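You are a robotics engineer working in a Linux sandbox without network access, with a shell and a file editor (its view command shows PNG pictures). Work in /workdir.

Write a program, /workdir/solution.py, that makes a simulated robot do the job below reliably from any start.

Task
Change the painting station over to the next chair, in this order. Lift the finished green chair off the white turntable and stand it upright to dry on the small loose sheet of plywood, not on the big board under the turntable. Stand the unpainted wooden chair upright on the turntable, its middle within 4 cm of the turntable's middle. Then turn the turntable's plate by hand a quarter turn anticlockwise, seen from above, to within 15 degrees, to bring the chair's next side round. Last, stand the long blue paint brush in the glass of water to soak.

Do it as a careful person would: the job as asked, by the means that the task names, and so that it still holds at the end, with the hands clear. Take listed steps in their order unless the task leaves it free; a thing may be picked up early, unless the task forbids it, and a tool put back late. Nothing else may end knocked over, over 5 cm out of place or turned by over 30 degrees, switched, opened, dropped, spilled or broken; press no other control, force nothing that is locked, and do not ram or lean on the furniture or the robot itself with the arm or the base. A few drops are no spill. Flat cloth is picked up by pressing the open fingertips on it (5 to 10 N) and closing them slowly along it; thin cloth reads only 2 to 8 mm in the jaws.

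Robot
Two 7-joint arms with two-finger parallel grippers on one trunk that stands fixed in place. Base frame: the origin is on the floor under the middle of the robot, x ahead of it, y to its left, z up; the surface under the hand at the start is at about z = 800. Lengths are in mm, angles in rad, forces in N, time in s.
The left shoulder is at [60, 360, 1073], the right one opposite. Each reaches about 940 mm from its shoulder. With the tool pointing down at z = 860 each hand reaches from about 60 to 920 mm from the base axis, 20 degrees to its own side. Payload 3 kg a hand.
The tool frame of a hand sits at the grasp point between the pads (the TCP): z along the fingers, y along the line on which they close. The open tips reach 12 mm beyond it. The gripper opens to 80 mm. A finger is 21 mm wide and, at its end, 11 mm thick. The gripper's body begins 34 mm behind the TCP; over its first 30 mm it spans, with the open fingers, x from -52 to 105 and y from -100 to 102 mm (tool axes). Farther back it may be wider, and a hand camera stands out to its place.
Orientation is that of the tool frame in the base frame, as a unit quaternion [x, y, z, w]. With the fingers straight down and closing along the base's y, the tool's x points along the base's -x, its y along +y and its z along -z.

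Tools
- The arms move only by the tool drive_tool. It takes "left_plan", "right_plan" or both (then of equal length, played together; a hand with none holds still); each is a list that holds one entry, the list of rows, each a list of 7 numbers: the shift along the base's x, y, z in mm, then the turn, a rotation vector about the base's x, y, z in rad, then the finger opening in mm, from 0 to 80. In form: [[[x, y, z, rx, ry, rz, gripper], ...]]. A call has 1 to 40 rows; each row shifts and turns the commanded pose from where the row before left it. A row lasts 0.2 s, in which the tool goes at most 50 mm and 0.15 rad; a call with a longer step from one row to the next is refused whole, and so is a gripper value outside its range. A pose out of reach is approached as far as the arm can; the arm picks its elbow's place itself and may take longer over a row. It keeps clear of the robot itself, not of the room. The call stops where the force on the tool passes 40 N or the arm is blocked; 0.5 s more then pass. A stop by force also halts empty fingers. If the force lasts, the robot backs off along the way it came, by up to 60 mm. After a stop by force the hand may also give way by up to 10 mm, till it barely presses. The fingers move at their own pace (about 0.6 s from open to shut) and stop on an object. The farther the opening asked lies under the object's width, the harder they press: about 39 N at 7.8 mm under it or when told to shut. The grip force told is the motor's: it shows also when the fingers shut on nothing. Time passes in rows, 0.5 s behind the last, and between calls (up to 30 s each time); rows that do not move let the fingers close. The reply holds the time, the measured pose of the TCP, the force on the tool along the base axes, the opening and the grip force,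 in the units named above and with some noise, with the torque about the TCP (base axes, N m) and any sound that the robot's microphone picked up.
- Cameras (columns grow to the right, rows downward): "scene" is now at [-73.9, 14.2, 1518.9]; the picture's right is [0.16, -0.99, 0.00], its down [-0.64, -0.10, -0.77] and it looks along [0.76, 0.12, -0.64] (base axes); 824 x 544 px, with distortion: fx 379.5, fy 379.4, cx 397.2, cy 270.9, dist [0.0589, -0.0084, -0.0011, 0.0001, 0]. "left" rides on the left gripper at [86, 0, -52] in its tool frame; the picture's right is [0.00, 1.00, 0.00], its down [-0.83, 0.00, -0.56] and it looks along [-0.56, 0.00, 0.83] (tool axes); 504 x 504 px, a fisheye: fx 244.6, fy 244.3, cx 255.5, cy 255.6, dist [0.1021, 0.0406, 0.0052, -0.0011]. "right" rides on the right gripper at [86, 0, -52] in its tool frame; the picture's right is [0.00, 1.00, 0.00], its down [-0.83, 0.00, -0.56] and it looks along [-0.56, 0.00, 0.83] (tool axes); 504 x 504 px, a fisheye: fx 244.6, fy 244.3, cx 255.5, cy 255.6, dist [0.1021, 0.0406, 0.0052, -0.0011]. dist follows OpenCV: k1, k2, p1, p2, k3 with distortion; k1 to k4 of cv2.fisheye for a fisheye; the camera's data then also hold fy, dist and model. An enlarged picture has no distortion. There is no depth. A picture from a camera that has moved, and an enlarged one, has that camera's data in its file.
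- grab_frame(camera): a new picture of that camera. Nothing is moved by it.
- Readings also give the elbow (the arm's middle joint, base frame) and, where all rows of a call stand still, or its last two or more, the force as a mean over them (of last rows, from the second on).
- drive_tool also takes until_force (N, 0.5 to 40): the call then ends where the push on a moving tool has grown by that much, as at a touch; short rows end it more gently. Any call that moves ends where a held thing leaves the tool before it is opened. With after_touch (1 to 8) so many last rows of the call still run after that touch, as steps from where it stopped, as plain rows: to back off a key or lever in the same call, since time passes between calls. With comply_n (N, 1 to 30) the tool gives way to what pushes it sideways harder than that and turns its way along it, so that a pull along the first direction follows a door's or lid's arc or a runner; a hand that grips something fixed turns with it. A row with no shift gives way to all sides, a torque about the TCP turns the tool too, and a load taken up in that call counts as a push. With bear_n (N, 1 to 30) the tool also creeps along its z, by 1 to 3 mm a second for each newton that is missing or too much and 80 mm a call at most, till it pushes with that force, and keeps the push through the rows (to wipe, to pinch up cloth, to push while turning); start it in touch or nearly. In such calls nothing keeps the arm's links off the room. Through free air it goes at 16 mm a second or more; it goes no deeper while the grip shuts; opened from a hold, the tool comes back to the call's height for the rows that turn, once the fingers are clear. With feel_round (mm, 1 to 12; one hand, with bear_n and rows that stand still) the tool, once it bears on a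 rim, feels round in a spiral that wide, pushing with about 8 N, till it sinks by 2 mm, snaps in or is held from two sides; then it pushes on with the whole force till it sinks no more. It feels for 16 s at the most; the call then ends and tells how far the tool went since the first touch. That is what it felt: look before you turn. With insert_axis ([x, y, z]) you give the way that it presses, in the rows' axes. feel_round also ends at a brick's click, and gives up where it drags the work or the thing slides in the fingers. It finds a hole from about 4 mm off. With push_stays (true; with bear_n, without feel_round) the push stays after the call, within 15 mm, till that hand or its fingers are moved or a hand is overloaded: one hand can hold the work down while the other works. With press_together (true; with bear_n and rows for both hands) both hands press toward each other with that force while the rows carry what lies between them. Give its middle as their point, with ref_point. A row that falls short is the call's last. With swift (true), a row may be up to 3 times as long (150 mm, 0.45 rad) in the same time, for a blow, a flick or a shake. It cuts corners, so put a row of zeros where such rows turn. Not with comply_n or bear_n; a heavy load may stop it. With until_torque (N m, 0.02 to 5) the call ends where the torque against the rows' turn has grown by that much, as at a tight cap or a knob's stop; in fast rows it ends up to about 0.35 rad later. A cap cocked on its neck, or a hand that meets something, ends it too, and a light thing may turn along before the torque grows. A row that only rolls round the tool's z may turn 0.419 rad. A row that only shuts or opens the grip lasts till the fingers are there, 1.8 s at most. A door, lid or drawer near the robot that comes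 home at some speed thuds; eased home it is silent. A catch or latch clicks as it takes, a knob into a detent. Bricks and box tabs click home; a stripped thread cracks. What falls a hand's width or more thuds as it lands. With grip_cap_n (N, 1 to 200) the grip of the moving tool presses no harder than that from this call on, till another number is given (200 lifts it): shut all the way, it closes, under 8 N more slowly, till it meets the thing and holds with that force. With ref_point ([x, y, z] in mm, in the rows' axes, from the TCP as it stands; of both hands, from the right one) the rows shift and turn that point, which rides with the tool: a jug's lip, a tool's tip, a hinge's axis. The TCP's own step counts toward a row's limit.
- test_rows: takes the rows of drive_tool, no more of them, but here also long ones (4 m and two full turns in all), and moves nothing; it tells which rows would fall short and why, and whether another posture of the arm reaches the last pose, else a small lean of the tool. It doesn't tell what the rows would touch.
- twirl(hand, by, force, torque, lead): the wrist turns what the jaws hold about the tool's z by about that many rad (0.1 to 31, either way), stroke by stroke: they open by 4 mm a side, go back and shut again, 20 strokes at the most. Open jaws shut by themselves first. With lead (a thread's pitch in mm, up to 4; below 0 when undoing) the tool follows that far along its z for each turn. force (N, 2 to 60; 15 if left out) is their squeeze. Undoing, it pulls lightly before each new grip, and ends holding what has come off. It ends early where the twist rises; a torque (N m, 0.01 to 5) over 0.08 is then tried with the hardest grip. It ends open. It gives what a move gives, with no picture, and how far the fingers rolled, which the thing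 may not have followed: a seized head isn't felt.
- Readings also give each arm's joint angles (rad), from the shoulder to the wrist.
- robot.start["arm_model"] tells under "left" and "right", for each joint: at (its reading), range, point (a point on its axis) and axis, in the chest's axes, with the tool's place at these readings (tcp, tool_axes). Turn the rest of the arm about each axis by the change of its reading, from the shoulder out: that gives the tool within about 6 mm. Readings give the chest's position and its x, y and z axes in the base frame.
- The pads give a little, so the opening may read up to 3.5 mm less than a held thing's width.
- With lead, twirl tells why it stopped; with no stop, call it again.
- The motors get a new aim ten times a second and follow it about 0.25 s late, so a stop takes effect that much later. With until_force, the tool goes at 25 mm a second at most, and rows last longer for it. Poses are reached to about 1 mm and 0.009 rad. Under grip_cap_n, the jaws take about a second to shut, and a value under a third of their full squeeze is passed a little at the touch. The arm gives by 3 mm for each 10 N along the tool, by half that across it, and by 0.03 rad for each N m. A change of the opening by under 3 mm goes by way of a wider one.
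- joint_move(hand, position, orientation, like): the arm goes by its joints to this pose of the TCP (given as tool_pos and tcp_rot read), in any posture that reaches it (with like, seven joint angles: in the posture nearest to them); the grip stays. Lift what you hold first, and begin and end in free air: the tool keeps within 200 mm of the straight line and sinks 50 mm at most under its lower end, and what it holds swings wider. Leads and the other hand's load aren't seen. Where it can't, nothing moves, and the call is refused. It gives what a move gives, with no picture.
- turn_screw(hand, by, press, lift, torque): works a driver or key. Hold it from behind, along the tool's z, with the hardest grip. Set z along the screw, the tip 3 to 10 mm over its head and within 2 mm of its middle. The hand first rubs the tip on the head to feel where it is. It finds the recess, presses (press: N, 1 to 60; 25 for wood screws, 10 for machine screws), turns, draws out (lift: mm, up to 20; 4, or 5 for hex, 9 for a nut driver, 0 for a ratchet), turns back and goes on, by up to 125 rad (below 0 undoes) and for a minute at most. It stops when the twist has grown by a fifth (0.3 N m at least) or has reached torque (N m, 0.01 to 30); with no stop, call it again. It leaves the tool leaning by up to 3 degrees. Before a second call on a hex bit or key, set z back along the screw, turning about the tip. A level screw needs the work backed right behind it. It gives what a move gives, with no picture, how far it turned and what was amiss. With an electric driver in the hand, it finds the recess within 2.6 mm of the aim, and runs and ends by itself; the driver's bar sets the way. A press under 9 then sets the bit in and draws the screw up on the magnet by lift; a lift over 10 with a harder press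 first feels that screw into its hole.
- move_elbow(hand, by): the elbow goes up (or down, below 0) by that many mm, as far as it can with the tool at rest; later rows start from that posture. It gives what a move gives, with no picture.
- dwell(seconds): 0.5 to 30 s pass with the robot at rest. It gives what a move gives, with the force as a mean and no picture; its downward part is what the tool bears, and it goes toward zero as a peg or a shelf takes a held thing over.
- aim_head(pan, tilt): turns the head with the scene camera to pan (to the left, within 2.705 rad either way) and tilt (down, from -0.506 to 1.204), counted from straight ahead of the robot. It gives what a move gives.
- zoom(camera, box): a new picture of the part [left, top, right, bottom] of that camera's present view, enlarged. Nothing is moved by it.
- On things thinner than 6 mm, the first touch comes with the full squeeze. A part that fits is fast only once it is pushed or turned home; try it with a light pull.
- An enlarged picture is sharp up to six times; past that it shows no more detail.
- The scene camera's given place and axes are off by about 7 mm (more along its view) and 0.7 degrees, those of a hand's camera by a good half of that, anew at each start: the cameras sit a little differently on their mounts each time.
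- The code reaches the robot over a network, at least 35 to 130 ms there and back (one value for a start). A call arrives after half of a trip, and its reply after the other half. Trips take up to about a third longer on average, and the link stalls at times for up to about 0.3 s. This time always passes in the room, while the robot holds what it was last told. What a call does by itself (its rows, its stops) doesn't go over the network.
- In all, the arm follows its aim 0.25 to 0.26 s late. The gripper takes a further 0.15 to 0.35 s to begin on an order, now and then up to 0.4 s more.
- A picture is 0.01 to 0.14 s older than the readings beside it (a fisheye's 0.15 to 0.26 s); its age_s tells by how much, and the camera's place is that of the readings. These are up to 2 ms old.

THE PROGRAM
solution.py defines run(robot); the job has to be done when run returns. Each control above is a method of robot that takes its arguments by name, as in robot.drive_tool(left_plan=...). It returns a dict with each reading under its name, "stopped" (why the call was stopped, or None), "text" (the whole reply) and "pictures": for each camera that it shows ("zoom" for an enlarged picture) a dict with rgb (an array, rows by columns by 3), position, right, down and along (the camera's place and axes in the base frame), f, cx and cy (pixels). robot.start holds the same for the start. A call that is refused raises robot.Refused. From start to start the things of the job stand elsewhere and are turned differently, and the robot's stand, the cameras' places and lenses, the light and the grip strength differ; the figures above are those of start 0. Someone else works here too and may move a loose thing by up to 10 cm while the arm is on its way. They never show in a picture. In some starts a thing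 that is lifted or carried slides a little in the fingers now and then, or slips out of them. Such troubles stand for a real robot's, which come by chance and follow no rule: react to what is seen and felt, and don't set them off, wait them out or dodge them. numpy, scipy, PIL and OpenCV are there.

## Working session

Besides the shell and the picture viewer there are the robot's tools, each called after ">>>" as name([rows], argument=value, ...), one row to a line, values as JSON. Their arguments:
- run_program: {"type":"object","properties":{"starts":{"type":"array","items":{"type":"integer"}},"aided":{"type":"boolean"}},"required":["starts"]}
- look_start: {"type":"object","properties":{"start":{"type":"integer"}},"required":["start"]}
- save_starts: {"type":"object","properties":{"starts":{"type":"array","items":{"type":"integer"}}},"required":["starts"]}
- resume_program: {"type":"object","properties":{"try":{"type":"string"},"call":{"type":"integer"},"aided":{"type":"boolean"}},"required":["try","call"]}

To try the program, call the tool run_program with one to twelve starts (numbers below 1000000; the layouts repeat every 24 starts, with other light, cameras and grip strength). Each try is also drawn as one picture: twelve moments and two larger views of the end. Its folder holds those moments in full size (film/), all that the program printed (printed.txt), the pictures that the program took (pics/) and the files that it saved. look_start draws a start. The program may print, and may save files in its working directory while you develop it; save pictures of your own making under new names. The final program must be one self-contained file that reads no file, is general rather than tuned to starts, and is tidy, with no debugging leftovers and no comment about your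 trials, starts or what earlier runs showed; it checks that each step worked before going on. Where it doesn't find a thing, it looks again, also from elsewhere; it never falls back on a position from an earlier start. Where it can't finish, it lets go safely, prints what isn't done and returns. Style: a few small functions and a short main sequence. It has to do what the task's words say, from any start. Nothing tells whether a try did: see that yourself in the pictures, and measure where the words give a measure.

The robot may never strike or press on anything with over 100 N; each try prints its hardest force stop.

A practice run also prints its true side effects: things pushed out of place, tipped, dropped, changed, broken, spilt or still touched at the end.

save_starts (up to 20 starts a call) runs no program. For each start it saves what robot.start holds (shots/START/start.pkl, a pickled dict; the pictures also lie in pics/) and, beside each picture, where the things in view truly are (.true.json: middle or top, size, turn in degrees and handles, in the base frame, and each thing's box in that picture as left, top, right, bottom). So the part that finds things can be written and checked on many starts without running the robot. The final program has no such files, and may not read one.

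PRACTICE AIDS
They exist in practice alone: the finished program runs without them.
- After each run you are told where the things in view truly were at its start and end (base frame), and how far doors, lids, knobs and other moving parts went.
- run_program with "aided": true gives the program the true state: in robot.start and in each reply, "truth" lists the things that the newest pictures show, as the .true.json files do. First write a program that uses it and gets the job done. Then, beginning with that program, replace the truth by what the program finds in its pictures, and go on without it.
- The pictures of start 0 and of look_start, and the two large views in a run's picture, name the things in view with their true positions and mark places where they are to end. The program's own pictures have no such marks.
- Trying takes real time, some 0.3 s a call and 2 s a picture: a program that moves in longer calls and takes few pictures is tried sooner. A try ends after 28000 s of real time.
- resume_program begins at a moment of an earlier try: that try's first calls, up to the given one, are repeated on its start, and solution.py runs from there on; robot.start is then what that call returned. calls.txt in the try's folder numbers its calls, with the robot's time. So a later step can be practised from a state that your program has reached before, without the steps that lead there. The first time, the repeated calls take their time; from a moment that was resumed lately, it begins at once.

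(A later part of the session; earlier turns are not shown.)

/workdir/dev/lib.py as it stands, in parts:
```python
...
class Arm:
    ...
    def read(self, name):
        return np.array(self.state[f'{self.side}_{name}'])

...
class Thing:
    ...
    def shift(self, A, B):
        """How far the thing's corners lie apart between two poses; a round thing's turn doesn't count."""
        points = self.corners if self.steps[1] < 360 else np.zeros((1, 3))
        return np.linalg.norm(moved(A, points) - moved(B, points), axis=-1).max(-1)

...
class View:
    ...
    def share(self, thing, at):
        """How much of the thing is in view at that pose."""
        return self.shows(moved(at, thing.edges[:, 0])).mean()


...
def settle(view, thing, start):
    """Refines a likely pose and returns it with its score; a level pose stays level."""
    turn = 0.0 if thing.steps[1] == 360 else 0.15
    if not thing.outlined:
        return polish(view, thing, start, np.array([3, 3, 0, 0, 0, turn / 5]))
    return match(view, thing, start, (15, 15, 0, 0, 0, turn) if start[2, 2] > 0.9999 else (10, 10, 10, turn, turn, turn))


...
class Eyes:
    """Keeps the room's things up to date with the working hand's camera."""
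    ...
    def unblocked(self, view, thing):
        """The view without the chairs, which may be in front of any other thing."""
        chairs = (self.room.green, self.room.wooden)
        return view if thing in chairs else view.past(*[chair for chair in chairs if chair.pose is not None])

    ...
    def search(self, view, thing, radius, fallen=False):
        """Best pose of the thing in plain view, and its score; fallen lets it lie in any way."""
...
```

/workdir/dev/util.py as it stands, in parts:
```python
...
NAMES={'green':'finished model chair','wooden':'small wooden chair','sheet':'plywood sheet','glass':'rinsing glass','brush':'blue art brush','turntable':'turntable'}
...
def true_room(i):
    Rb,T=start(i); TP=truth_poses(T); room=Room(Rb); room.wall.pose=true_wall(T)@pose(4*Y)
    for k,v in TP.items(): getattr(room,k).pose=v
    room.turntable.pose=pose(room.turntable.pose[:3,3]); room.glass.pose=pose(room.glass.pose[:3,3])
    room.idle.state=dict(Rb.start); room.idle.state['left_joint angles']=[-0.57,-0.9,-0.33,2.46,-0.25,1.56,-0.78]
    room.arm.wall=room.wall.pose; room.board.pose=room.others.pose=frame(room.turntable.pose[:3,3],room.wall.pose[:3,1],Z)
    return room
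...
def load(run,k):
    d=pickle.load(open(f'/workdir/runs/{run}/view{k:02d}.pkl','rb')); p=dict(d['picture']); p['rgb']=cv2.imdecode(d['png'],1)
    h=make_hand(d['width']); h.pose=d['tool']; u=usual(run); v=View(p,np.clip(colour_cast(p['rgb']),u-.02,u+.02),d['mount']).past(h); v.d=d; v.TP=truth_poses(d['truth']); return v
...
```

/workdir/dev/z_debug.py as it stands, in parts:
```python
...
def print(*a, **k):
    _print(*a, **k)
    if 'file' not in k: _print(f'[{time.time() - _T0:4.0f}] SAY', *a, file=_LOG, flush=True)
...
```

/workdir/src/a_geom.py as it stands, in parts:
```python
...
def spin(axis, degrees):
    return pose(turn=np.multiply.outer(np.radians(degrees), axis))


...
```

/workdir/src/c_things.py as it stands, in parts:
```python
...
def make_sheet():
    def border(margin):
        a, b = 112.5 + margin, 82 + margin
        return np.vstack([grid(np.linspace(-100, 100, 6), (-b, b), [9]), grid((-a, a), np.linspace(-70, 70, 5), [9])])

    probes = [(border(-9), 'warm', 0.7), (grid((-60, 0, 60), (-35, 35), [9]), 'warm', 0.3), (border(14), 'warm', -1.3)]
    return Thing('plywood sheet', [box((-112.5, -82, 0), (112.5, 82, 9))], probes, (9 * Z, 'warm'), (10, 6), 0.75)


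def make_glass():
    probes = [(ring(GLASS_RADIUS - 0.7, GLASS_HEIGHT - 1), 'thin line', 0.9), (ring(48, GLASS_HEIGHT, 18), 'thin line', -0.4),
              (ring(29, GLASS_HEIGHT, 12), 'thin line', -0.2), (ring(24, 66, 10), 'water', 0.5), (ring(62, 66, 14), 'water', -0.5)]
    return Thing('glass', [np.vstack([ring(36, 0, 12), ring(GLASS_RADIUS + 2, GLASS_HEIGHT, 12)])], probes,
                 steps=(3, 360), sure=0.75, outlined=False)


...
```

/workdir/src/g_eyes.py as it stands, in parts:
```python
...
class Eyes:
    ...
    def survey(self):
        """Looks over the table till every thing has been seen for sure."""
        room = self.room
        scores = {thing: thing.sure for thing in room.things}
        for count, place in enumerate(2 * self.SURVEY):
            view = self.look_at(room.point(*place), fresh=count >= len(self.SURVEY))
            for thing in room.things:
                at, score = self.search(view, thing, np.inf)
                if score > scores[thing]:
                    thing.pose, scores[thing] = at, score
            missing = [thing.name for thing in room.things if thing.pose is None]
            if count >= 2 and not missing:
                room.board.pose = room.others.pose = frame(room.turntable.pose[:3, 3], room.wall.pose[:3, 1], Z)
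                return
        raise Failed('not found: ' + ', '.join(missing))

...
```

```bash
cd /workdir/dev; export OMP_NUM_THREADS=1; cat > t29.py <<'E'
# search benchmark for flat things over the aided runs
from util import *
runs=sys.argv[2].split(',') if len(sys.argv)>2 else ['009_start%d'%i for i in (0,1,2,3,5,10)]
for n in sys.argv[1].split(','):
  R=[];FP=[]
  for run in runs:
    i=int(run.split('start')[1])%24; room=true_room(i); eyes=Eyes(room); th=getattr(room,n); out=[]; true0=th.pose
    for k in range(1,len(glob.glob(f'../runs/{run}/view*.pkl')),1):
        v=load(run,k)
        for m in ('green','wooden'): getattr(room,m).pose=v.d['poses'][m+' chair']
        true=true0
        if n=='brush':
            t=v.d['truth'].get(NAMES[n])
            if not t or t['centre'][2]>806: continue
            true=v.TP[n]
        th.pose=true; u=eyes.unblocked(v,th)
        vis=u.share(th,true); d=np.linalg.norm(true[:3,3]-v.camera[:3,3])
        if not (vis>.6 and d<560) and k>3: continue
        at,sc=eyes.search(v,th,np.inf)
        err=999 if at is None else min(th.shift(at,true),th.shift(at@spin(Z,180),true) if n=='sheet' else 999)
        if vis>.6 and d<560:
            R.append((sc,err))
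            if sc<th.sure+.05 or err>12: out.append(f'{k}:d{d:.0f} v{vis:.2f} s{sc:.2f} e{err:.0f} (true {settle(u,th,true)[1]:.2f})')
        elif err>30: FP.append((round(float(sc),2),run,k))
    print(n,run,' | '.join(out),flush=True)
  R=np.array(R); print(n,len(R),'score',np.percentile(R[:,0],[0,10,50]),'err',np.percentile(R[:,1],[50,90,100]),'FP',sorted(FP)[-3:])
E
(timeout 570 python3 t29.py sheet,turntable > /tmp/a.txt 2>&1 &) ; timeout 570 python3 t29.py glass,brush > /tmp/b.txt 2>&1; sleep 5; cat /tmp/a.txt /tmp/b.txt
```

```text
sheet 009_start0 3:d453 v1.00 s0.76 e3 (true 0.75) | 7:d181 v0.91 s0.68 e4 (true 0.70) | 8:d208 v0.75 s0.62 e2 (true 0.68) | 9:d260 v1.00 s0.69 e1 (true 0.41) | 12:d550 v0.74 s0.77 e3 (true 0.89)
sheet 009_start1 6:d325 v0.82 s0.72 e2 (true 0.80) | 7:d430 v0.88 s0.33 e46 (true 0.91)
sheet 009_start2 3:d378 v1.00 s0.79 e5 (true 0.79) | 9:d312 v0.82 s0.63 e3 (true 0.70) | 10:d410 v0.95 s0.44 e226 (true 0.87)
sheet 009_start3 6:d311 v0.81 s0.32 e578 (true 0.78) | 16:d510 v0.82 s0.50 e26 (true 0.90) | 29:d516 v0.76 s0.69 e8 (true 0.78) | 32:d451 v0.92 s0.49 e54 (true 0.96)
sheet 009_start5 6:d309 v0.94 s0.47 e44 (true 0.70) | 7:d325 v0.83 s0.35 e224 (true 0.75) | 8:d425 v0.93 s0.32 e226 (true 0.96)
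sheet 009_start10 8:d410 v0.94 s0.37 e370 (true 0.98) | 16:d469 v0.77 s0.64 e11 (true 0.74) | 17:d545 v0.80 s0.79 e5 (true 0.88)
sheet 32 score [0.32 0.35 0.74] err [  4.28 225.35 577.72] FP [(0.36, '009_start3', 1), (0.37, '009_start0', 1), (0.45, '009_start2', 1)]
turntable 009_start0 5:d265 v0.76 s0.72 e1 (true 0.79)
turntable 009_start1 
turntable 009_start2 
turntable 009_start3 10:d359 v0.61 s0.67 e2 (true 0.81)
turntable 009_start5 19:d442 v0.88 s0.26 e529 (true 0.94) | 21:d443 v0.88 s0.26 e525 (true 0.94)
turntable 009_start10 
turntable 37 score [0.26 0.77 0.92] err [  1.75   3.65 528.63] FP [(0.4, '009_start1', 3), (0.45, '009_start5', 2), (0.49, '009_start10', 2)]
glass 009_start0 17:d552 v0.81 s0.64 e2 (true 0.75) | 21:d525 v0.81 s0.64 e2 (true 0.73)
glass 009_start1 2:d502 v1.00 s0.77 e4 (true 0.77) | 7:d495 v0.78 s0.61 e1 (true 0.69) | 10:d558 v0.66 s0.57 e3 (true 0.74) | 13:d558 v0.67 s0.60 e3 (true 0.76) | 16:d558 v0.67 s0.60 e3 (true 0.77) | 19:d557 v0.67 s0.58 e4 (true 0.74) | 26:d217 v0.66 s0.80 e1 (true 0.93) | 29:d434 v1.00 s0.64 e2 (true 0.64) | 32:d426 v1.00 s0.75 e2 (true 0.75)
glass 009_start2 2:d441 v1.00 s0.77 e2 (true 0.77) | 22:d372 v1.00 s0.75 e5 (true 0.74) | 23:d434 v1.00 s0.78 e2 (true 0.78)
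glass 009_start3 19:d462 v1.00 s0.69 e6 (true 0.71) | 25:d460 v1.00 s0.71 e1 (true 0.71)
glass 009_start5 12:d379 v0.67 s0.78 e2 (true 0.90)
glass 009_start10 3:d435 v0.68 s0.80 e2 (true 0.92) | 8:d484 v0.63 s0.63 e2 (true 0.78)
glass 53 score [0.57 0.63 1.  ] err [1.77 3.29 5.91] FP [(0.39, '009_start5', 1), (0.48, '009_start2', 3), (0.48, '009_start3', 1)]
brush 009_start0 2:d511 v1.00 s0.72 e2 (true 0.72) | 17:d479 v0.81 s0.69 e9 (true 0.76)
brush 009_start1 8:d515 v0.83 s0.49 e287 (true 0.52) | 14:d515 v0.85 s0.70 e12 (true 0.49) | 20:d515 v0.85 s0.71 e13 (true 0.53)
brush 009_start2 
brush 009_start3 
brush 009_start5 13:d374 v0.64 s0.41 e275 (true 0.54)
brush 009_start10 10:d448 v0.84 s0.53 e280 (true 0.52)
brush 59 score [0.41 0.72 0.95] err [  3.5   10.07 286.54] FP [(0.53, '009_start2', 3), (0.54, '009_start5', 3), (0.55, '009_start10', 3)]
```

```bash
cd /workdir/dev; export OMP_NUM_THREADS=1; (timeout 570 python3 bench.py sheet,turntable,green > /tmp/a.txt 2>&1 &) ; timeout 570 python3 bench.py glass,brush,wooden > /tmp/b.txt 2>&1; sleep 5; cat /tmp/a.txt /tmp/b.txt
```

```text
sheet 0/2:d523 s0.97 e4|2/2:d475 s0.93 e5|6/2:d446 s0.99 e4|10/2:d469 s0.95 e1|14/2:d506 s0.99 e1|23/0:d588 s0.94 e3|23/2:d437 s1.00 e3|4/3:d372 s0.99 e3|4/7:d418 s0.26 e98 (true 0.93)
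FP [(0.47, '10/5'), (0.48, '2/4'), (0.48, '4/4'), (0.5, '2/3'), (0.5, '23/3'), (0.5, '23/4')] t 0.3
turntable 0/1:d610 s0.87 e3|0/3:d490 s0.89 e3|0/4:d490 s0.89 e3|2/1:d568 s0.85 e2|2/3:d440 s0.94 e3|2/4:d440 s0.94 e3|6/1:d576 s0.71 e5|6/3:d466 s0.90 e3|6/4:d466 s0.91 e3|10/1:d543 s0.98 e2|10/3:d429 s0.93 e2|10/4:d429 s0.93 e2|14/1:d537 s0.90 e3|14/3:d445 s0.89 e4|14/4:d445 s0.89 e4|23/1:d572 s0.91 e6|23/3:d444 s0.88 e3|23/4:d444 s0.88 e3|4/1:d504 s0.86 e3|4/4:d398 s0.18 e535 (true 0.96)|4/5:d380 s0.89 e2|4/8:d446 s1.02 e2|4/9:d534 s0.99 e1|4/11:d449 s0.88 e2|4/14:d479 s1.02 e1|4/15:d468 s0.95 e2
FP [(0.33, '4/3'), (0.34, '0/0'), (0.37, '10/2'), (0.43, '23/2'), (0.44, '2/2'), (0.44, '6/2')] t 0.7
green 0/1:d540 s0.93 e3|2/1:d545 s0.93 e5|2/3:d383 s0.78 e3|2/4:d383 s0.78 e3|6/1:d581 s0.80 e9|10/1:d545 s0.90 e5|10/3:d393 s0.92 e2|10/4:d393 s0.91 e2|14/1:d471 s0.91 e1|14/3:d346 s0.93 e3|14/4:d346 s0.94 e3|23/1:d561 s0.88 e1|4/1:d426 s0.94 e2|4/4:d309 s0.83 e2|4/5:d292 s0.83 e2|4/7:d404 s0.83 e3
FP [(0.07, '23/5'), (0.08, '0/2'), (0.1, '10/5'), (0.16, '4/3'), (0.4, '14/0'), (0.63, '4/16')] t 2.0
glass 0/0:d503 s1.18 e3|0/1:d423 s1.20 e2|0/3:d406 s1.30 e2|0/4:d406 s1.29 e2|0/5:d449 s1.16 e2|2/0:d455 s1.18 e2|2/5:d395 s1.02 e2|6/0:d470 s0.97 e3|6/3:d467 s1.02 e3|6/4:d467 s1.01 e3|6/5:d505 s0.88 e2|10/0:d512 s1.10 e2|10/3:d490 s1.15 e4|10/4:d490 s1.16 e4|10/5:d387 s1.35 e2|14/0:d511 s0.88 e1|14/2:d520 s1.03 e2|14/5:d383 s0.95 e2|23/0:d462 s1.04 e2|23/5:d431 s1.00 e0|4/2:d575 s0.49 e4|4/3:d354 s0.90 e2|4/7:d465 s0.64 e6|4/16:d500 s0.76 e0
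FP [(0.28, '23/3'), (0.28, '4/1'), (0.31, '14/4'), (0.32, '14/3'), (0.32, '23/2'), (0.43, '2/2')] t 0.9
brush 0/0:d521 s0.89 e4|0/2:d521 s0.84 e8|0/5:d366 s0.95 e4|2/0:d467 s0.92 e3|2/3:d607 s0.63 e9|2/4:d607 s0.64 e9|2/5:d356 s0.92 e4|6/0:d489 s0.75 e6|6/2:d545 s0.77 e8|6/5:d388 s0.88 e5|10/0:d424 s0.92 e3|10/3:d578 s0.80 e5|10/4:d578 s0.80 e5|10/5:d478 s0.92 e3|14/0:d522 s0.76 e6|14/2:d527 s0.89 e2|14/5:d395 s0.98 e2|23/0:d477 s0.86 e4|23/3:d580 s0.65 e6|23/4:d581 s0.65 e4|23/5:d358 s0.96 e3|4/2:d435 s0.93 e3|4/10:d496 s0.86 e4|4/11:d477 s0.51 e279 (true 0.51)|4/16:d344 s0.99 e2|4/17:d167 s0.99 e3
FP [(0.35, '14/1'), (0.37, '2/1'), (0.44, '2/2'), (0.44, '23/2'), (0.47, '4/1'), (0.48, '4/3')] t 0.8
wooden 0/1:d448 s0.88 e3|0/3:d418 s0.93 e4|0/4:d418 s0.93 e4|0/5:d608 s0.82 e4|2/0:d607 s0.80 e3|2/1:d442 s0.89 e3|2/3:d425 s0.93 e4|2/4:d425 s0.93 e4|6/1:d445 s0.89 e4|6/3:d433 s0.87 e2|6/4:d433 s0.87 e2|10/0:d583 s0.77 e3|10/1:d425 s0.86 e1|10/3:d451 s0.92 e5|10/4:d451 s0.91 e5|14/0:d515 s0.73 e3|14/1:d420 s0.85 e1|14/3:d418 s0.93 e2|14/4:d418 s0.92 e2|14/5:d606 s0.78 e4|23/0:d610 s0.80 e3|23/1:d454 s0.87 e2|23/3:d446 s0.81 e4|23/4:d446 s0.79 e4|4/1:d394 s0.70 e10|4/8:d376 s0.83 e1|4/9:d413 s0.76 e1|4/10:d406 s0.90 e1|4/11:d379 s0.87 e1|4/12:d303 s0.84 e1|4/14:d405 s0.77 e2|4/15:d392 s0.85 e3
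FP [(0.41, '4/7'), (0.44, '4/5'), (0.46, '6/0'), (0.58, '2/2'), (0.59, '10/2'), (0.68, '23/2')] t 1.9
```

```bash
cd /workdir; python3 - <<'E'
def sub(p,a,b):
    s=open(p).read(); assert s.count(a)==1,(p,a,s.count(a)); open(p,'w').write(s.replace(a,b))
sub('src/c_things.py',"(10, 6), 0.75)","(10, 6), 0.62)")
sub('src/c_things.py',"steps=(3, 360), sure=0.75","steps=(3, 360), sure=0.63")
sub('src/g_eyes.py',"            if count >= 2 and not missing:\n","            doubtful = any(scores[thing] < thing.sure + 0.1 for thing in room.things)\n            if count >= (5 if doubtful else 2) and not missing:\n")
E
sh dev/dbg.sh
```

```text
(no output)
```

>>> run_program(starts=[24,29,30,31,33,37,39,42], aided=true)

```text
start 24: the program ran to its end; ended at 430 s after 165 calls; force stops 0; side effects: none; picture: runs/010_start24/film.png
truly, at the start (base frame, mm): finished model chair middle [951.0, -306.0, 965.0], turned 132.0 degrees; plywood sheet middle [440.0, 307.0, 804.0], turned -136.0 degrees; small wooden chair middle [696.0, -368.0, 885.0], turned 50.0 degrees; turntable top [974.0, -341.0, 880.0], turned -180.0 degrees; turntable plate middle [974.0, -341.0, 872.0], turned to 0.0 degrees (shut 0.0, open 90.0); blue art brush middle [390.0, -77.0, 805.0], turned 100.0 degrees; rinsing glass middle [544.0, -203.0, 846.0], turned -10.0 degrees; lid of the green paint middle [620.0, 295.0, 845.0], turned 180.0 degrees; lid of the blue paint middle [700.0, 295.0, 845.0], turned 180.0 degrees; teach arm upper link middle [913.0, 108.0, 927.0], turned to -0.0 degrees (shut 0.0, open 60.0); pot of green paint middle [620.0, 295.0, 823.0], turned 180.0 degrees
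truly, at the end (base frame, mm): finished model chair middle [438.0, 316.0, 894.0], turned -150.0 degrees; plywood sheet middle [440.0, 307.0, 804.0], turned -136.0 degrees; small wooden chair middle [975.0, -341.0, 965.0], turned 152.0 degrees; turntable top [974.0, -341.0, 880.0], turned -89.0 degrees; turntable plate middle [974.0, -341.0, 872.0], turned to 91.2 degrees (shut 0.0, open 90.0); blue art brush middle [543.0, -241.0, 902.0], turned 81.0 degrees; rinsing glass middle [544.0, -203.0, 846.0], turned -10.0 degrees; lid of the green paint middle [620.0, 295.0, 845.0], turned 180.0 degrees; teach arm upper link middle [913.0, 108.0, 927.0], turned to -0.0 degrees (shut 0.0, open 60.0); teach arm fore link middle [904.0, 83.0, 890.0], turned to 0.0 degrees (shut 0.0, open 100.0)
truly, parts that move: turntable plate turns from 0 (shut) to 90 (open) degrees: 0 at the start, -0.1 to 91.2 on the way, 91.2 at the end; teach arm upper link turns from 0 (shut) to 60 (open) degrees: -0 at the start, -0 to -0 on the way, -0 at the end; teach arm fore link turns from 0 (shut) to 100 (open) degrees: 0 at the start, 0 to 0 on the way, 0 at the end; teach arm hand turns from 0 (shut) to 110 (open) degrees: 0 at the start, 0 to 0 on the way, 0 at the end; turntable knob turns from -135 (shut) to 135 (open) degrees: -0 at the start, -0 to -0 on the way, -0 at the end; yellow play button slides from 0 (shut) to 1 (open) mm: -0 at the start, -0 to -0 on the way, -0 at the end; power switch turns from 0 (shut) to 28 (open) degrees: 0 at the start, 0 to 0 on the way, 0 at the end
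Trying again: the green chair is not where it was
Done: stand the green chair on the plywood sheet
Trying again: the hand was stopped: stopped in row 10 (right hand): the held thing left the tool; the commanded pose is now the measured one
Done: stand the wooden chair on the turntable
Done: turn the plate a quarter turn
Done: stand the brush in the glass

start 29: the program ran to its end; ended at 676 s after 312 calls; force stops 2, the hardest at 40 N; side effects: none; picture: runs/010_start29/film.png
truly, at the start (base frame, mm): finished model chair middle [993.0, -361.0, 965.0], turned -79.0 degrees; plywood sheet middle [475.0, 21.0, 804.0], turned -23.0 degrees; small wooden chair middle [611.0, -523.0, 885.0], turned 145.0 degrees; turntable top [923.0, -391.0, 880.0], turned 180.0 degrees; turntable plate middle [923.0, -391.0, 872.0], turned to 0.0 degrees (shut 0.0, open 90.0); blue art brush middle [416.0, -476.0, 805.0], turned 127.0 degrees; rinsing glass middle [502.0, -245.0, 846.0], turned -108.0 degrees; teach arm upper link middle [863.0, 58.0, 927.0], turned to -0.0 degrees (shut 0.0, open 60.0); lid of the green paint middle [570.0, 245.0, 845.0], turned 180.0 degrees; teach arm fore link middle [854.0, 32.0, 890.0], turned to 0.0 degrees (shut 0.0, open 100.0)
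truly, at the end (base frame, mm): finished model chair middle [470.0, 24.0, 894.0], turned -128.0 degrees; plywood sheet middle [475.0, 21.0, 804.0], turned -23.0 degrees; small wooden chair middle [925.0, -389.0, 965.0], turned -61.0 degrees; turntable top [923.0, -391.0, 880.0], turned -91.0 degrees; turntable plate middle [923.0, -391.0, 872.0], turned to 88.9 degrees (shut 0.0, open 90.0); blue art brush middle [491.0, -375.0, 805.0], turned -134.0 degrees; rinsing glass middle [502.0, -245.0, 846.0], turned -108.0 degrees
truly, parts that move: turntable plate turns from 0 (shut) to 90 (open) degrees: 0 at the start, 0 to 88.9 on the way, 88.9 at the end; teach arm upper link turns from 0 (shut) to 60 (open) degrees: -0 at the start, -0 to -0 on the way, -0 at the end; teach arm fore link turns from 0 (shut) to 100 (open) degrees: 0 at the start, 0 to 0 on the way, 0 at the end; teach arm hand turns from 0 (shut) to 110 (open) degrees: 0 at the start, 0 to 0 on the way, 0 at the end; teach arm swivel turns from 0 (shut) to -45 (open) degrees: -0 at the start, -0 to -0 on the way, -0 at the end; turntable knob turns from -135 (shut) to 135 (open) degrees: -0 at the start, -0 to -0 on the way, -0 at the end; yellow play button slides from 0 (shut) to 1 (open) mm: -0 at the start, -0 to -0 on the way, -0 at the end; power switch turns from 0 (shut) to 28 (open) degrees: 0 at the start, 0 to 0 on the way, 0 at the end
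Done: stand the green chair on the plywood sheet
Done: stand the wooden chair on the turntable
Done: turn the plate a quarter turn
Trying again: the hand was stopped on its way down: stopped in row 13 (right hand): the force on the tool changed by as much as was asked; the commanded pose now lies on the row's line, as far along as the tool got
Gave up: the brush could not be put in its place. Not done: stand the brush in the glass

start 30: the program ran to its end; ended at 332 s after 131 calls; force stops 0; side effects: chair tipped; picture: runs/010_start30/film.png
truly, at the start (base frame, mm): finished model chair middle [999.0, -313.0, 965.0], turned -126.0 degrees; plywood sheet middle [325.0, 188.0, 804.0], turned -80.0 degrees; small wooden chair middle [673.0, -392.0, 885.0], turned -16.0 degrees; turntable top [923.0, -341.0, 880.0], turned 180.0 degrees; turntable plate middle [923.0, -341.0, 872.0], turned to 0.0 degrees (shut 0.0, open 90.0); blue art brush middle [313.0, -172.0, 805.0], turned -149.0 degrees; rinsing glass middle [463.0, -321.0, 846.0], turned -118.0 degrees; teach arm upper link middle [863.0, 108.0, 927.0], turned to -0.0 degrees (shut 0.0, open 60.0); teach arm fore link middle [854.0, 82.0, 890.0], turned to 0.0 degrees (shut 0.0, open 100.0); lid of the green paint middle [570.0, 295.0, 845.0], turned 180.0 degrees; lid of the blue paint middle [650.0, 295.0, 845.0], turned 180.0 degrees; teach arm hand middle [849.0, 98.0, 838.0], turned to 0.0 degrees (shut 0.0, open 110.0); teach arm swivel middle [887.0, 132.0, 884.0], turned to -0.0 degrees (shut 0.0, open -45.0); pot of green paint middle [570.0, 295.0, 823.0], turned 180.0 degrees; pot of blue paint middle [650.0, 295.0, 823.0], turned 180.0 degrees; lid of the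 red paint middle [730.0, 295.0, 845.0], turned 180.0 degrees
truly, at the end (base frame, mm): finished model chair middle [328.0, 190.0, 894.0], turned 129.0 degrees; plywood sheet middle [325.0, 188.0, 804.0], turned -80.0 degrees; small wooden chair middle [567.0, -366.0, 834.0], turned -21.0 degrees; turntable top [923.0, -341.0, 880.0], turned 180.0 degrees; turntable plate middle [923.0, -341.0, 872.0], turned to 0.0 degrees (shut 0.0, open 90.0); blue art brush middle [313.0, -172.0, 805.0], turned -149.0 degrees; rinsing glass middle [463.0, -321.0, 846.0], turned -118.0 degrees; teach arm fore link middle [854.0, 82.0, 890.0], turned to 0.0 degrees (shut 0.0, open 100.0); teach arm upper link middle [863.0, 108.0, 927.0], turned to -0.0 degrees (shut 0.0, open 60.0)
truly, parts that move: turntable plate turns from 0 (shut) to 90 (open) degrees: 0 at the start, 0 to 0 on the way, 0 at the end; teach arm upper link turns from 0 (shut) to 60 (open) degrees: -0 at the start, -0 to -0 on the way, -0 at the end; teach arm fore link turns from 0 (shut) to 100 (open) degrees: 0 at the start, 0 to 0 on the way, 0 at the end; teach arm hand turns from 0 (shut) to 110 (open) degrees: 0 at the start, 0 to 0 on the way, 0 at the end; teach arm swivel turns from 0 (shut) to -45 (open) degrees: -0 at the start, -0 to -0 on the way, -0 at the end; turntable knob turns from -135 (shut) to 135 (open) degrees: -0 at the start, -0 to -0 on the way, -0 at the end
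Trying again: the hand was stopped: stopped in row 33 (right hand): the held thing left the tool; the commanded pose is now the measured one
Done: stand the green chair on the plywood sheet
Trying again: the hand was stopped: stopped in row 8 (right hand): the held thing left the tool; the commanded pose is now the measured one
Trying again: the hand was stopped: stopped in row 12 (right hand): the held thing left the tool; the commanded pose is now the measured one
Trying again: there is no way to take the wooden chair
Trying again: there is no way to take the wooden chair
Trying again: there is no way to take the wooden chair
Trying again: there is no way to take the wooden chair
Trying again: there is no way to take the wooden chair
Trying again: there is no way to take the wooden chair
Trying again: there is no way to take the wooden chair
Trying again: there is no way to take the wooden chair
Gave up: the wooden chair could not be put in its place. Not done: stand the wooden chair on the turntable; turn the plate a quarter turn; stand the brush in the glass

start 31: the program ran to its end; ended at 353 s after 121 calls; force stops 0; side effects: none; picture: runs/010_start31/film.png
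truly, at the start (base frame, mm): finished model chair middle [1000.0, -316.0, 965.0], turned -114.0 degrees; plywood sheet middle [325.0, 71.0, 804.0], turned 112.0 degrees; small wooden chair middle [749.0, -451.0, 885.0], turned 105.0 degrees; turntable top [924.0, -341.0, 880.0], turned -180.0 degrees; turntable plate middle [924.0, -341.0, 872.0], turned to 0.0 degrees (shut 0.0, open 90.0); blue art brush middle [327.0, -149.0, 805.0], turned 149.0 degrees; rinsing glass middle [500.0, -272.0, 846.0], turned 100.0 degrees; teach arm upper link middle [863.0, 108.0, 927.0], turned to -0.0 degrees (shut 0.0, open 60.0); teach arm fore link middle [854.0, 83.0, 890.0], turned to 0.0 degrees (shut 0.0, open 100.0); lid of the green paint middle [570.0, 295.0, 845.0], turned 180.0 degrees; lid of the blue paint middle [650.0, 295.0, 845.0], turned 180.0 degrees; pot of green paint middle [570.0, 295.0, 823.0], turned 180.0 degrees
truly, at the end (base frame, mm): finished model chair middle [332.0, 70.0, 894.0], turned 99.0 degrees; plywood sheet middle [325.0, 71.0, 804.0], turned 112.0 degrees; small wooden chair middle [920.0, -337.0, 965.0], turned -106.0 degrees; turntable top [924.0, -341.0, 880.0], turned -95.0 degrees; turntable plate middle [924.0, -341.0, 872.0], turned to 85.0 degrees (shut 0.0, open 90.0); blue art brush middle [472.0, -248.0, 902.0], turned -39.0 degrees; rinsing glass middle [500.0, -272.0, 846.0], turned 100.0 degrees
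truly, parts that move: turntable plate turns from 0 (shut) to 90 (open) degrees: 0 at the start, 0 to 85 on the way, 85 at the end; teach arm upper link turns from 0 (shut) to 60 (open) degrees: -0 at the start, -0 to -0 on the way, -0 at the end; teach arm fore link turns from 0 (shut) to 100 (open) degrees: 0 at the start, 0 to 0 on the way, 0 at the end; teach arm hand turns from 0 (shut) to 110 (open) degrees: 0 at the start, 0 to 0 on the way, 0 at the end; teach arm swivel turns from 0 (shut) to -45 (open) degrees: -0 at the start, -0 to -0 on the way, -0 at the end; turntable knob turns from -135 (shut) to 135 (open) degrees: -0 at the start, -0 to -0 on the way, -0 at the end; yellow play button slides from 0 (shut) to 1 (open) mm: -0 at the start, -0 to -0 on the way, -0 at the end; power switch turns from 0 (shut) to 28 (open) degrees: 0 at the start, 0 to 0 on the way, 0 at the end
Done: stand the green chair on the plywood sheet
Done: stand the wooden chair on the turntable
Done: turn the plate a quarter turn
Done: stand the brush in the glass

start 33: the program ran to its end; ended at 307 s after 116 calls; force stops 0; side effects: none; picture: runs/010_start33/film.png
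truly, at the start (base frame, mm): finished model chair middle [813.0, -338.0, 965.0], turned 93.0 degrees; plywood sheet middle [359.0, 195.0, 804.0], turned 170.0 degrees; small wooden chair middle [551.0, -443.0, 885.0], turned -120.0 degrees; turntable top [874.0, -341.0, 880.0], turned -180.0 degrees; turntable plate middle [874.0, -341.0, 872.0], turned to 0.0 degrees (shut 0.0, open 90.0); blue art brush middle [390.0, -191.0, 805.0], turned -94.0 degrees; rinsing glass middle [235.0, -76.0, 846.0], turned 8.0 degrees; teach arm upper link middle [813.0, 108.0, 927.0], turned to -0.0 degrees (shut 0.0, open 60.0); teach arm fore link middle [804.0, 83.0, 890.0], turned to 0.0 degrees (shut 0.0, open 100.0); lid of the green paint middle [520.0, 295.0, 845.0], turned 180.0 degrees; teach arm hand middle [799.0, 99.0, 838.0], turned to 0.0 degrees (shut 0.0, open 110.0); teach arm swivel middle [837.0, 133.0, 884.0], turned to -0.0 degrees (shut 0.0, open -45.0); lid of the blue paint middle [600.0, 295.0, 845.0], turned 180.0 degrees; pot of green paint middle [520.0, 295.0, 823.0], turned 180.0 degrees; lid of the red paint middle [680.0, 295.0, 845.0], turned 180.0 degrees
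truly, at the end (base frame, mm): finished model chair middle [366.0, 198.0, 894.0], turned 127.0 degrees; plywood sheet middle [359.0, 195.0, 804.0], turned 170.0 degrees; small wooden chair middle [873.0, -341.0, 965.0], turned 19.0 degrees; turntable plate middle [874.0, -341.0, 872.0], turned to 90.7 degrees (shut 0.0, open 90.0); blue art brush middle [198.0, -78.0, 901.0], turned 0.0 degrees; rinsing glass middle [235.0, -76.0, 846.0], turned 8.0 degrees
truly, parts that move: turntable plate turns from 0 (shut) to 90 (open) degrees: 0 at the start, 0 to 90.7 on the way, 90.7 at the end; teach arm upper link turns from 0 (shut) to 60 (open) degrees: -0 at the start, -0 to -0 on the way, -0 at the end; teach arm fore link turns from 0 (shut) to 100 (open) degrees: 0 at the start, 0 to 0 on the way, 0 at the end; teach arm hand turns from 0 (shut) to 110 (open) degrees: 0 at the start, 0 to 0 on the way, 0 at the end; teach arm swivel turns from 0 (shut) to -45 (open) degrees: -0 at the start, -0 to -0 on the way, -0 at the end; turntable knob turns from -135 (shut) to 135 (open) degrees: -0 at the start, -0 to -0 on the way, -0 at the end; yellow play button slides from 0 (shut) to 1 (open) mm: -0 at the start, -0 to -0 on the way, -0 at the end
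Trying again: the green chair is not where it was
Done: stand the green chair on the plywood sheet
Done: stand the wooden chair on the turntable
Done: turn the plate a quarter turn
Done: stand the brush in the glass

start 37: the program ran to its end; ended at 425 s after 163 calls; force stops 1, the hardest at 40 N; side effects: none; picture: runs/010_start37/film.png
truly, at the start (base frame, mm): finished model chair middle [977.0, -339.0, 965.0], turned 122.0 degrees; plywood sheet middle [350.0, 224.0, 804.0], turned -176.0 degrees; small wooden chair middle [619.0, -460.0, 885.0], turned 148.0 degrees; turntable top [924.0, -391.0, 880.0], turned -180.0 degrees; turntable plate middle [924.0, -391.0, 872.0], turned to 0.0 degrees (shut 0.0, open 90.0); blue art brush middle [334.0, -461.0, 805.0], turned 6.0 degrees; rinsing glass middle [501.0, -282.0, 846.0], turned 85.0 degrees; lid of the green paint middle [570.0, 245.0, 845.0], turned 180.0 degrees; pot of green paint middle [570.0, 245.0, 823.0], turned 180.0 degrees; lid of the blue paint middle [650.0, 245.0, 845.0], turned 180.0 degrees; pot of blue paint middle [650.0, 245.0, 823.0], turned 180.0 degrees; teach arm upper link middle [863.0, 58.0, 927.0], turned to -0.0 degrees (shut 0.0, open 60.0); teach arm fore link middle [854.0, 33.0, 890.0], turned to 0.0 degrees (shut 0.0, open 100.0); lid of the red paint middle [730.0, 245.0, 845.0], turned 180.0 degrees
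truly, at the end (base frame, mm): finished model chair middle [344.0, 230.0, 894.0], turned -115.0 degrees; plywood sheet middle [350.0, 224.0, 804.0], turned -176.0 degrees; small wooden chair middle [923.0, -388.0, 965.0], turned -90.0 degrees; turntable top [924.0, -391.0, 880.0], turned -92.0 degrees; turntable plate middle [924.0, -391.0, 872.0], turned to 87.9 degrees (shut 0.0, open 90.0); blue art brush middle [482.0, -314.0, 901.0], turned 60.0 degrees; rinsing glass middle [501.0, -282.0, 846.0], turned 85.0 degrees; teach arm fore link middle [854.0, 33.0, 890.0], turned to 0.0 degrees (shut 0.0, open 100.0); teach arm upper link middle [863.0, 58.0, 927.0], turned to -0.0 degrees (shut 0.0, open 60.0); teach arm hand middle [849.0, 49.0, 838.0], turned to 0.0 degrees (shut 0.0, open 110.0); teach arm swivel middle [887.0, 83.0, 884.0], turned to -0.0 degrees (shut 0.0, open -45.0)
truly, parts that move: turntable plate turns from 0 (shut) to 90 (open) degrees: 0 at the start, 0 to 88 on the way, 87.9 at the end; teach arm upper link turns from 0 (shut) to 60 (open) degrees: -0 at the start, -0 to -0 on the way, -0 at the end; teach arm fore link turns from 0 (shut) to 100 (open) degrees: 0 at the start, 0 to 0 on the way, 0 at the end; teach arm hand turns from 0 (shut) to 110 (open) degrees: 0 at the start, 0 to 0 on the way, 0 at the end; teach arm swivel turns from 0 (shut) to -45 (open) degrees: -0 at the start, -0 to -0 on the way, -0 at the end; turntable knob turns from -135 (shut) to 135 (open) degrees: -0 at the start, -0 to -0 on the way, -0 at the end; yellow play button slides from 0 (shut) to 1 (open) mm: -0 at the start, -0 to -0 on the way, -0 at the end; power switch turns from 0 (shut) to 28 (open) degrees: 0 at the start, 0 to 0 on the way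, 0 at the end
Trying again: the green chair is not where it was
Done: stand the green chair on the plywood sheet
Done: stand the wooden chair on the turntable
Done: turn the plate a quarter turn
Done: stand the brush in the glass

start 39: the program ran to its end; ended at 260 s after 106 calls; force stops 0; side effects: none; picture: runs/010_start39/film.png
truly, at the start (base frame, mm): finished model chair middle [927.0, -389.0, 965.0], turned -174.0 degrees; plywood sheet middle [494.0, 111.0, 804.0], turned 125.0 degrees; small wooden chair middle [677.0, -415.0, 885.0], turned -156.0 degrees; turntable top [924.0, -341.0, 880.0], turned -180.0 degrees; turntable plate middle [924.0, -341.0, 872.0], turned to 0.0 degrees (shut 0.0, open 90.0); blue art brush middle [406.0, -404.0, 805.0], turned 10.0 degrees; rinsing glass middle [310.0, -244.0, 846.0], turned -93.0 degrees
truly, at the end (base frame, mm): finished model chair middle [489.0, 115.0, 894.0], turned -129.0 degrees; plywood sheet middle [494.0, 111.0, 804.0], turned 125.0 degrees; small wooden chair middle [923.0, -343.0, 965.0], turned 16.0 degrees; turntable top [924.0, -341.0, 880.0], turned -89.0 degrees; turntable plate middle [924.0, -341.0, 872.0], turned to 91.1 degrees (shut 0.0, open 90.0); blue art brush middle [273.0, -245.0, 901.0], turned 2.0 degrees; rinsing glass middle [310.0, -244.0, 846.0], turned -93.0 degrees
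truly, parts that move: turntable plate turns from 0 (shut) to 90 (open) degrees: 0 at the start, -0.1 to 91.1 on the way, 91.1 at the end; teach arm upper link turns from 0 (shut) to 60 (open) degrees: -0 at the start, -0 to -0 on the way, -0 at the end; teach arm fore link turns from 0 (shut) to 100 (open) degrees: 0 at the start, 0 to 0 on the way, 0 at the end; teach arm hand turns from 0 (shut) to 110 (open) degrees: 0 at the start, 0 to 0 on the way, 0 at the end; teach arm swivel turns from 0 (shut) to -45 (open) degrees: -0 at the start, -0 to -0 on the way, -0 at the end; turntable knob turns from -135 (shut) to 135 (open) degrees: -0 at the start, -0 to -0 on the way, -0 at the end; yellow play button slides from 0 (shut) to 1 (open) mm: -0 at the start, -0 to -0 on the way, -0 at the end; power switch turns from 0 (shut) to 28 (open) degrees: 0 at the start, 0 to 0 on the way, 0 at the end
Done: stand the green chair on the plywood sheet
Done: stand the wooden chair on the turntable
Done: turn the plate a quarter turn
Done: stand the brush in the glass

start 42: the program ran to its end; ended at 466 s after 199 calls; force stops 0; side effects: none; picture: runs/010_start42/film.png
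truly, at the start (base frame, mm): finished model chair middle [958.0, -354.0, 965.0], turned -39.0 degrees; plywood sheet middle [299.0, 202.0, 804.0], turned 23.0 degrees; small wooden chair middle [698.0, -445.0, 885.0], turned -45.0 degrees; turntable top [874.0, -341.0, 880.0], turned 180.0 degrees; turntable plate middle [874.0, -341.0, 872.0], turned to -0.0 degrees (shut 0.0, open 90.0); blue art brush middle [351.0, -333.0, 805.0], turned 20.0 degrees; rinsing glass middle [459.0, -66.0, 846.0], turned -70.0 degrees; teach arm upper link middle [813.0, 108.0, 927.0], turned to -0.0 degrees (shut 0.0, open 60.0); teach arm fore link middle [804.0, 83.0, 890.0], turned to 0.0 degrees (shut 0.0, open 100.0); teach arm swivel middle [837.0, 133.0, 884.0], turned to -0.0 degrees (shut 0.0, open -45.0); teach arm hand middle [799.0, 99.0, 838.0], turned to 0.0 degrees (shut 0.0, open 110.0); lid of the blue paint middle [600.0, 295.0, 845.0], turned 180.0 degrees; lid of the green paint middle [520.0, 295.0, 845.0], turned 180.0 degrees; lid of the red paint middle [680.0, 295.0, 845.0], turned 180.0 degrees; yellow signal wire middle [869.0, 92.0, 868.0]; grey signal wire middle [872.0, 87.0, 863.0]
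truly, at the end (base frame, mm): finished model chair middle [304.0, 196.0, 894.0], turned 53.0 degrees; plywood sheet middle [299.0, 202.0, 804.0], turned 23.0 degrees; small wooden chair middle [875.0, -338.0, 965.0], turned 42.0 degrees; turntable top [874.0, -341.0, 880.0], turned -90.0 degrees; turntable plate middle [874.0, -341.0, 872.0], turned to 90.3 degrees (shut 0.0, open 90.0); blue art brush middle [351.0, -333.0, 805.0], turned 20.0 degrees; rinsing glass middle [459.0, -66.0, 846.0], turned -70.0 degrees
truly, parts that move: turntable plate turns from 0 (shut) to 90 (open) degrees: -0 at the start, -0.2 to 90.4 on the way, 90.3 at the end; teach arm upper link turns from 0 (shut) to 60 (open) degrees: -0 at the start, -0 to -0 on the way, -0 at the end; teach arm fore link turns from 0 (shut) to 100 (open) degrees: 0 at the start, 0 to 0 on the way, 0 at the end; teach arm swivel turns from 0 (shut) to -45 (open) degrees: -0 at the start, -0 to -0 on the way, -0 at the end; teach arm hand turns from 0 (shut) to 110 (open) degrees: 0 at the start, 0 to 0 on the way, 0 at the end; turntable knob turns from -135 (shut) to 135 (open) degrees: -0 at the start, -0 to -0 on the way, -0 at the end; yellow play button slides from 0 (shut) to 1 (open) mm: -0 at the start, -0 to -0 on the way, -0 at the end
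Done: stand the green chair on the plywood sheet
Done: stand the wooden chair on the turntable
Done: turn the plate a quarter turn
Trying again: the brush is not where it was
Trying again: the brush is not where it was
Trying again: the brush is not where it was
Trying again: the brush is not where it was
Trying again: the brush is not where it was
Trying again: the brush is not where it was
Trying again: the brush is not where it was
Trying again: the brush is not where it was
Trying again: the brush is not where it was
Trying again: the brush is not where it was
Gave up: the brush could not be put in its place. Not done: stand the brush in the glass
```

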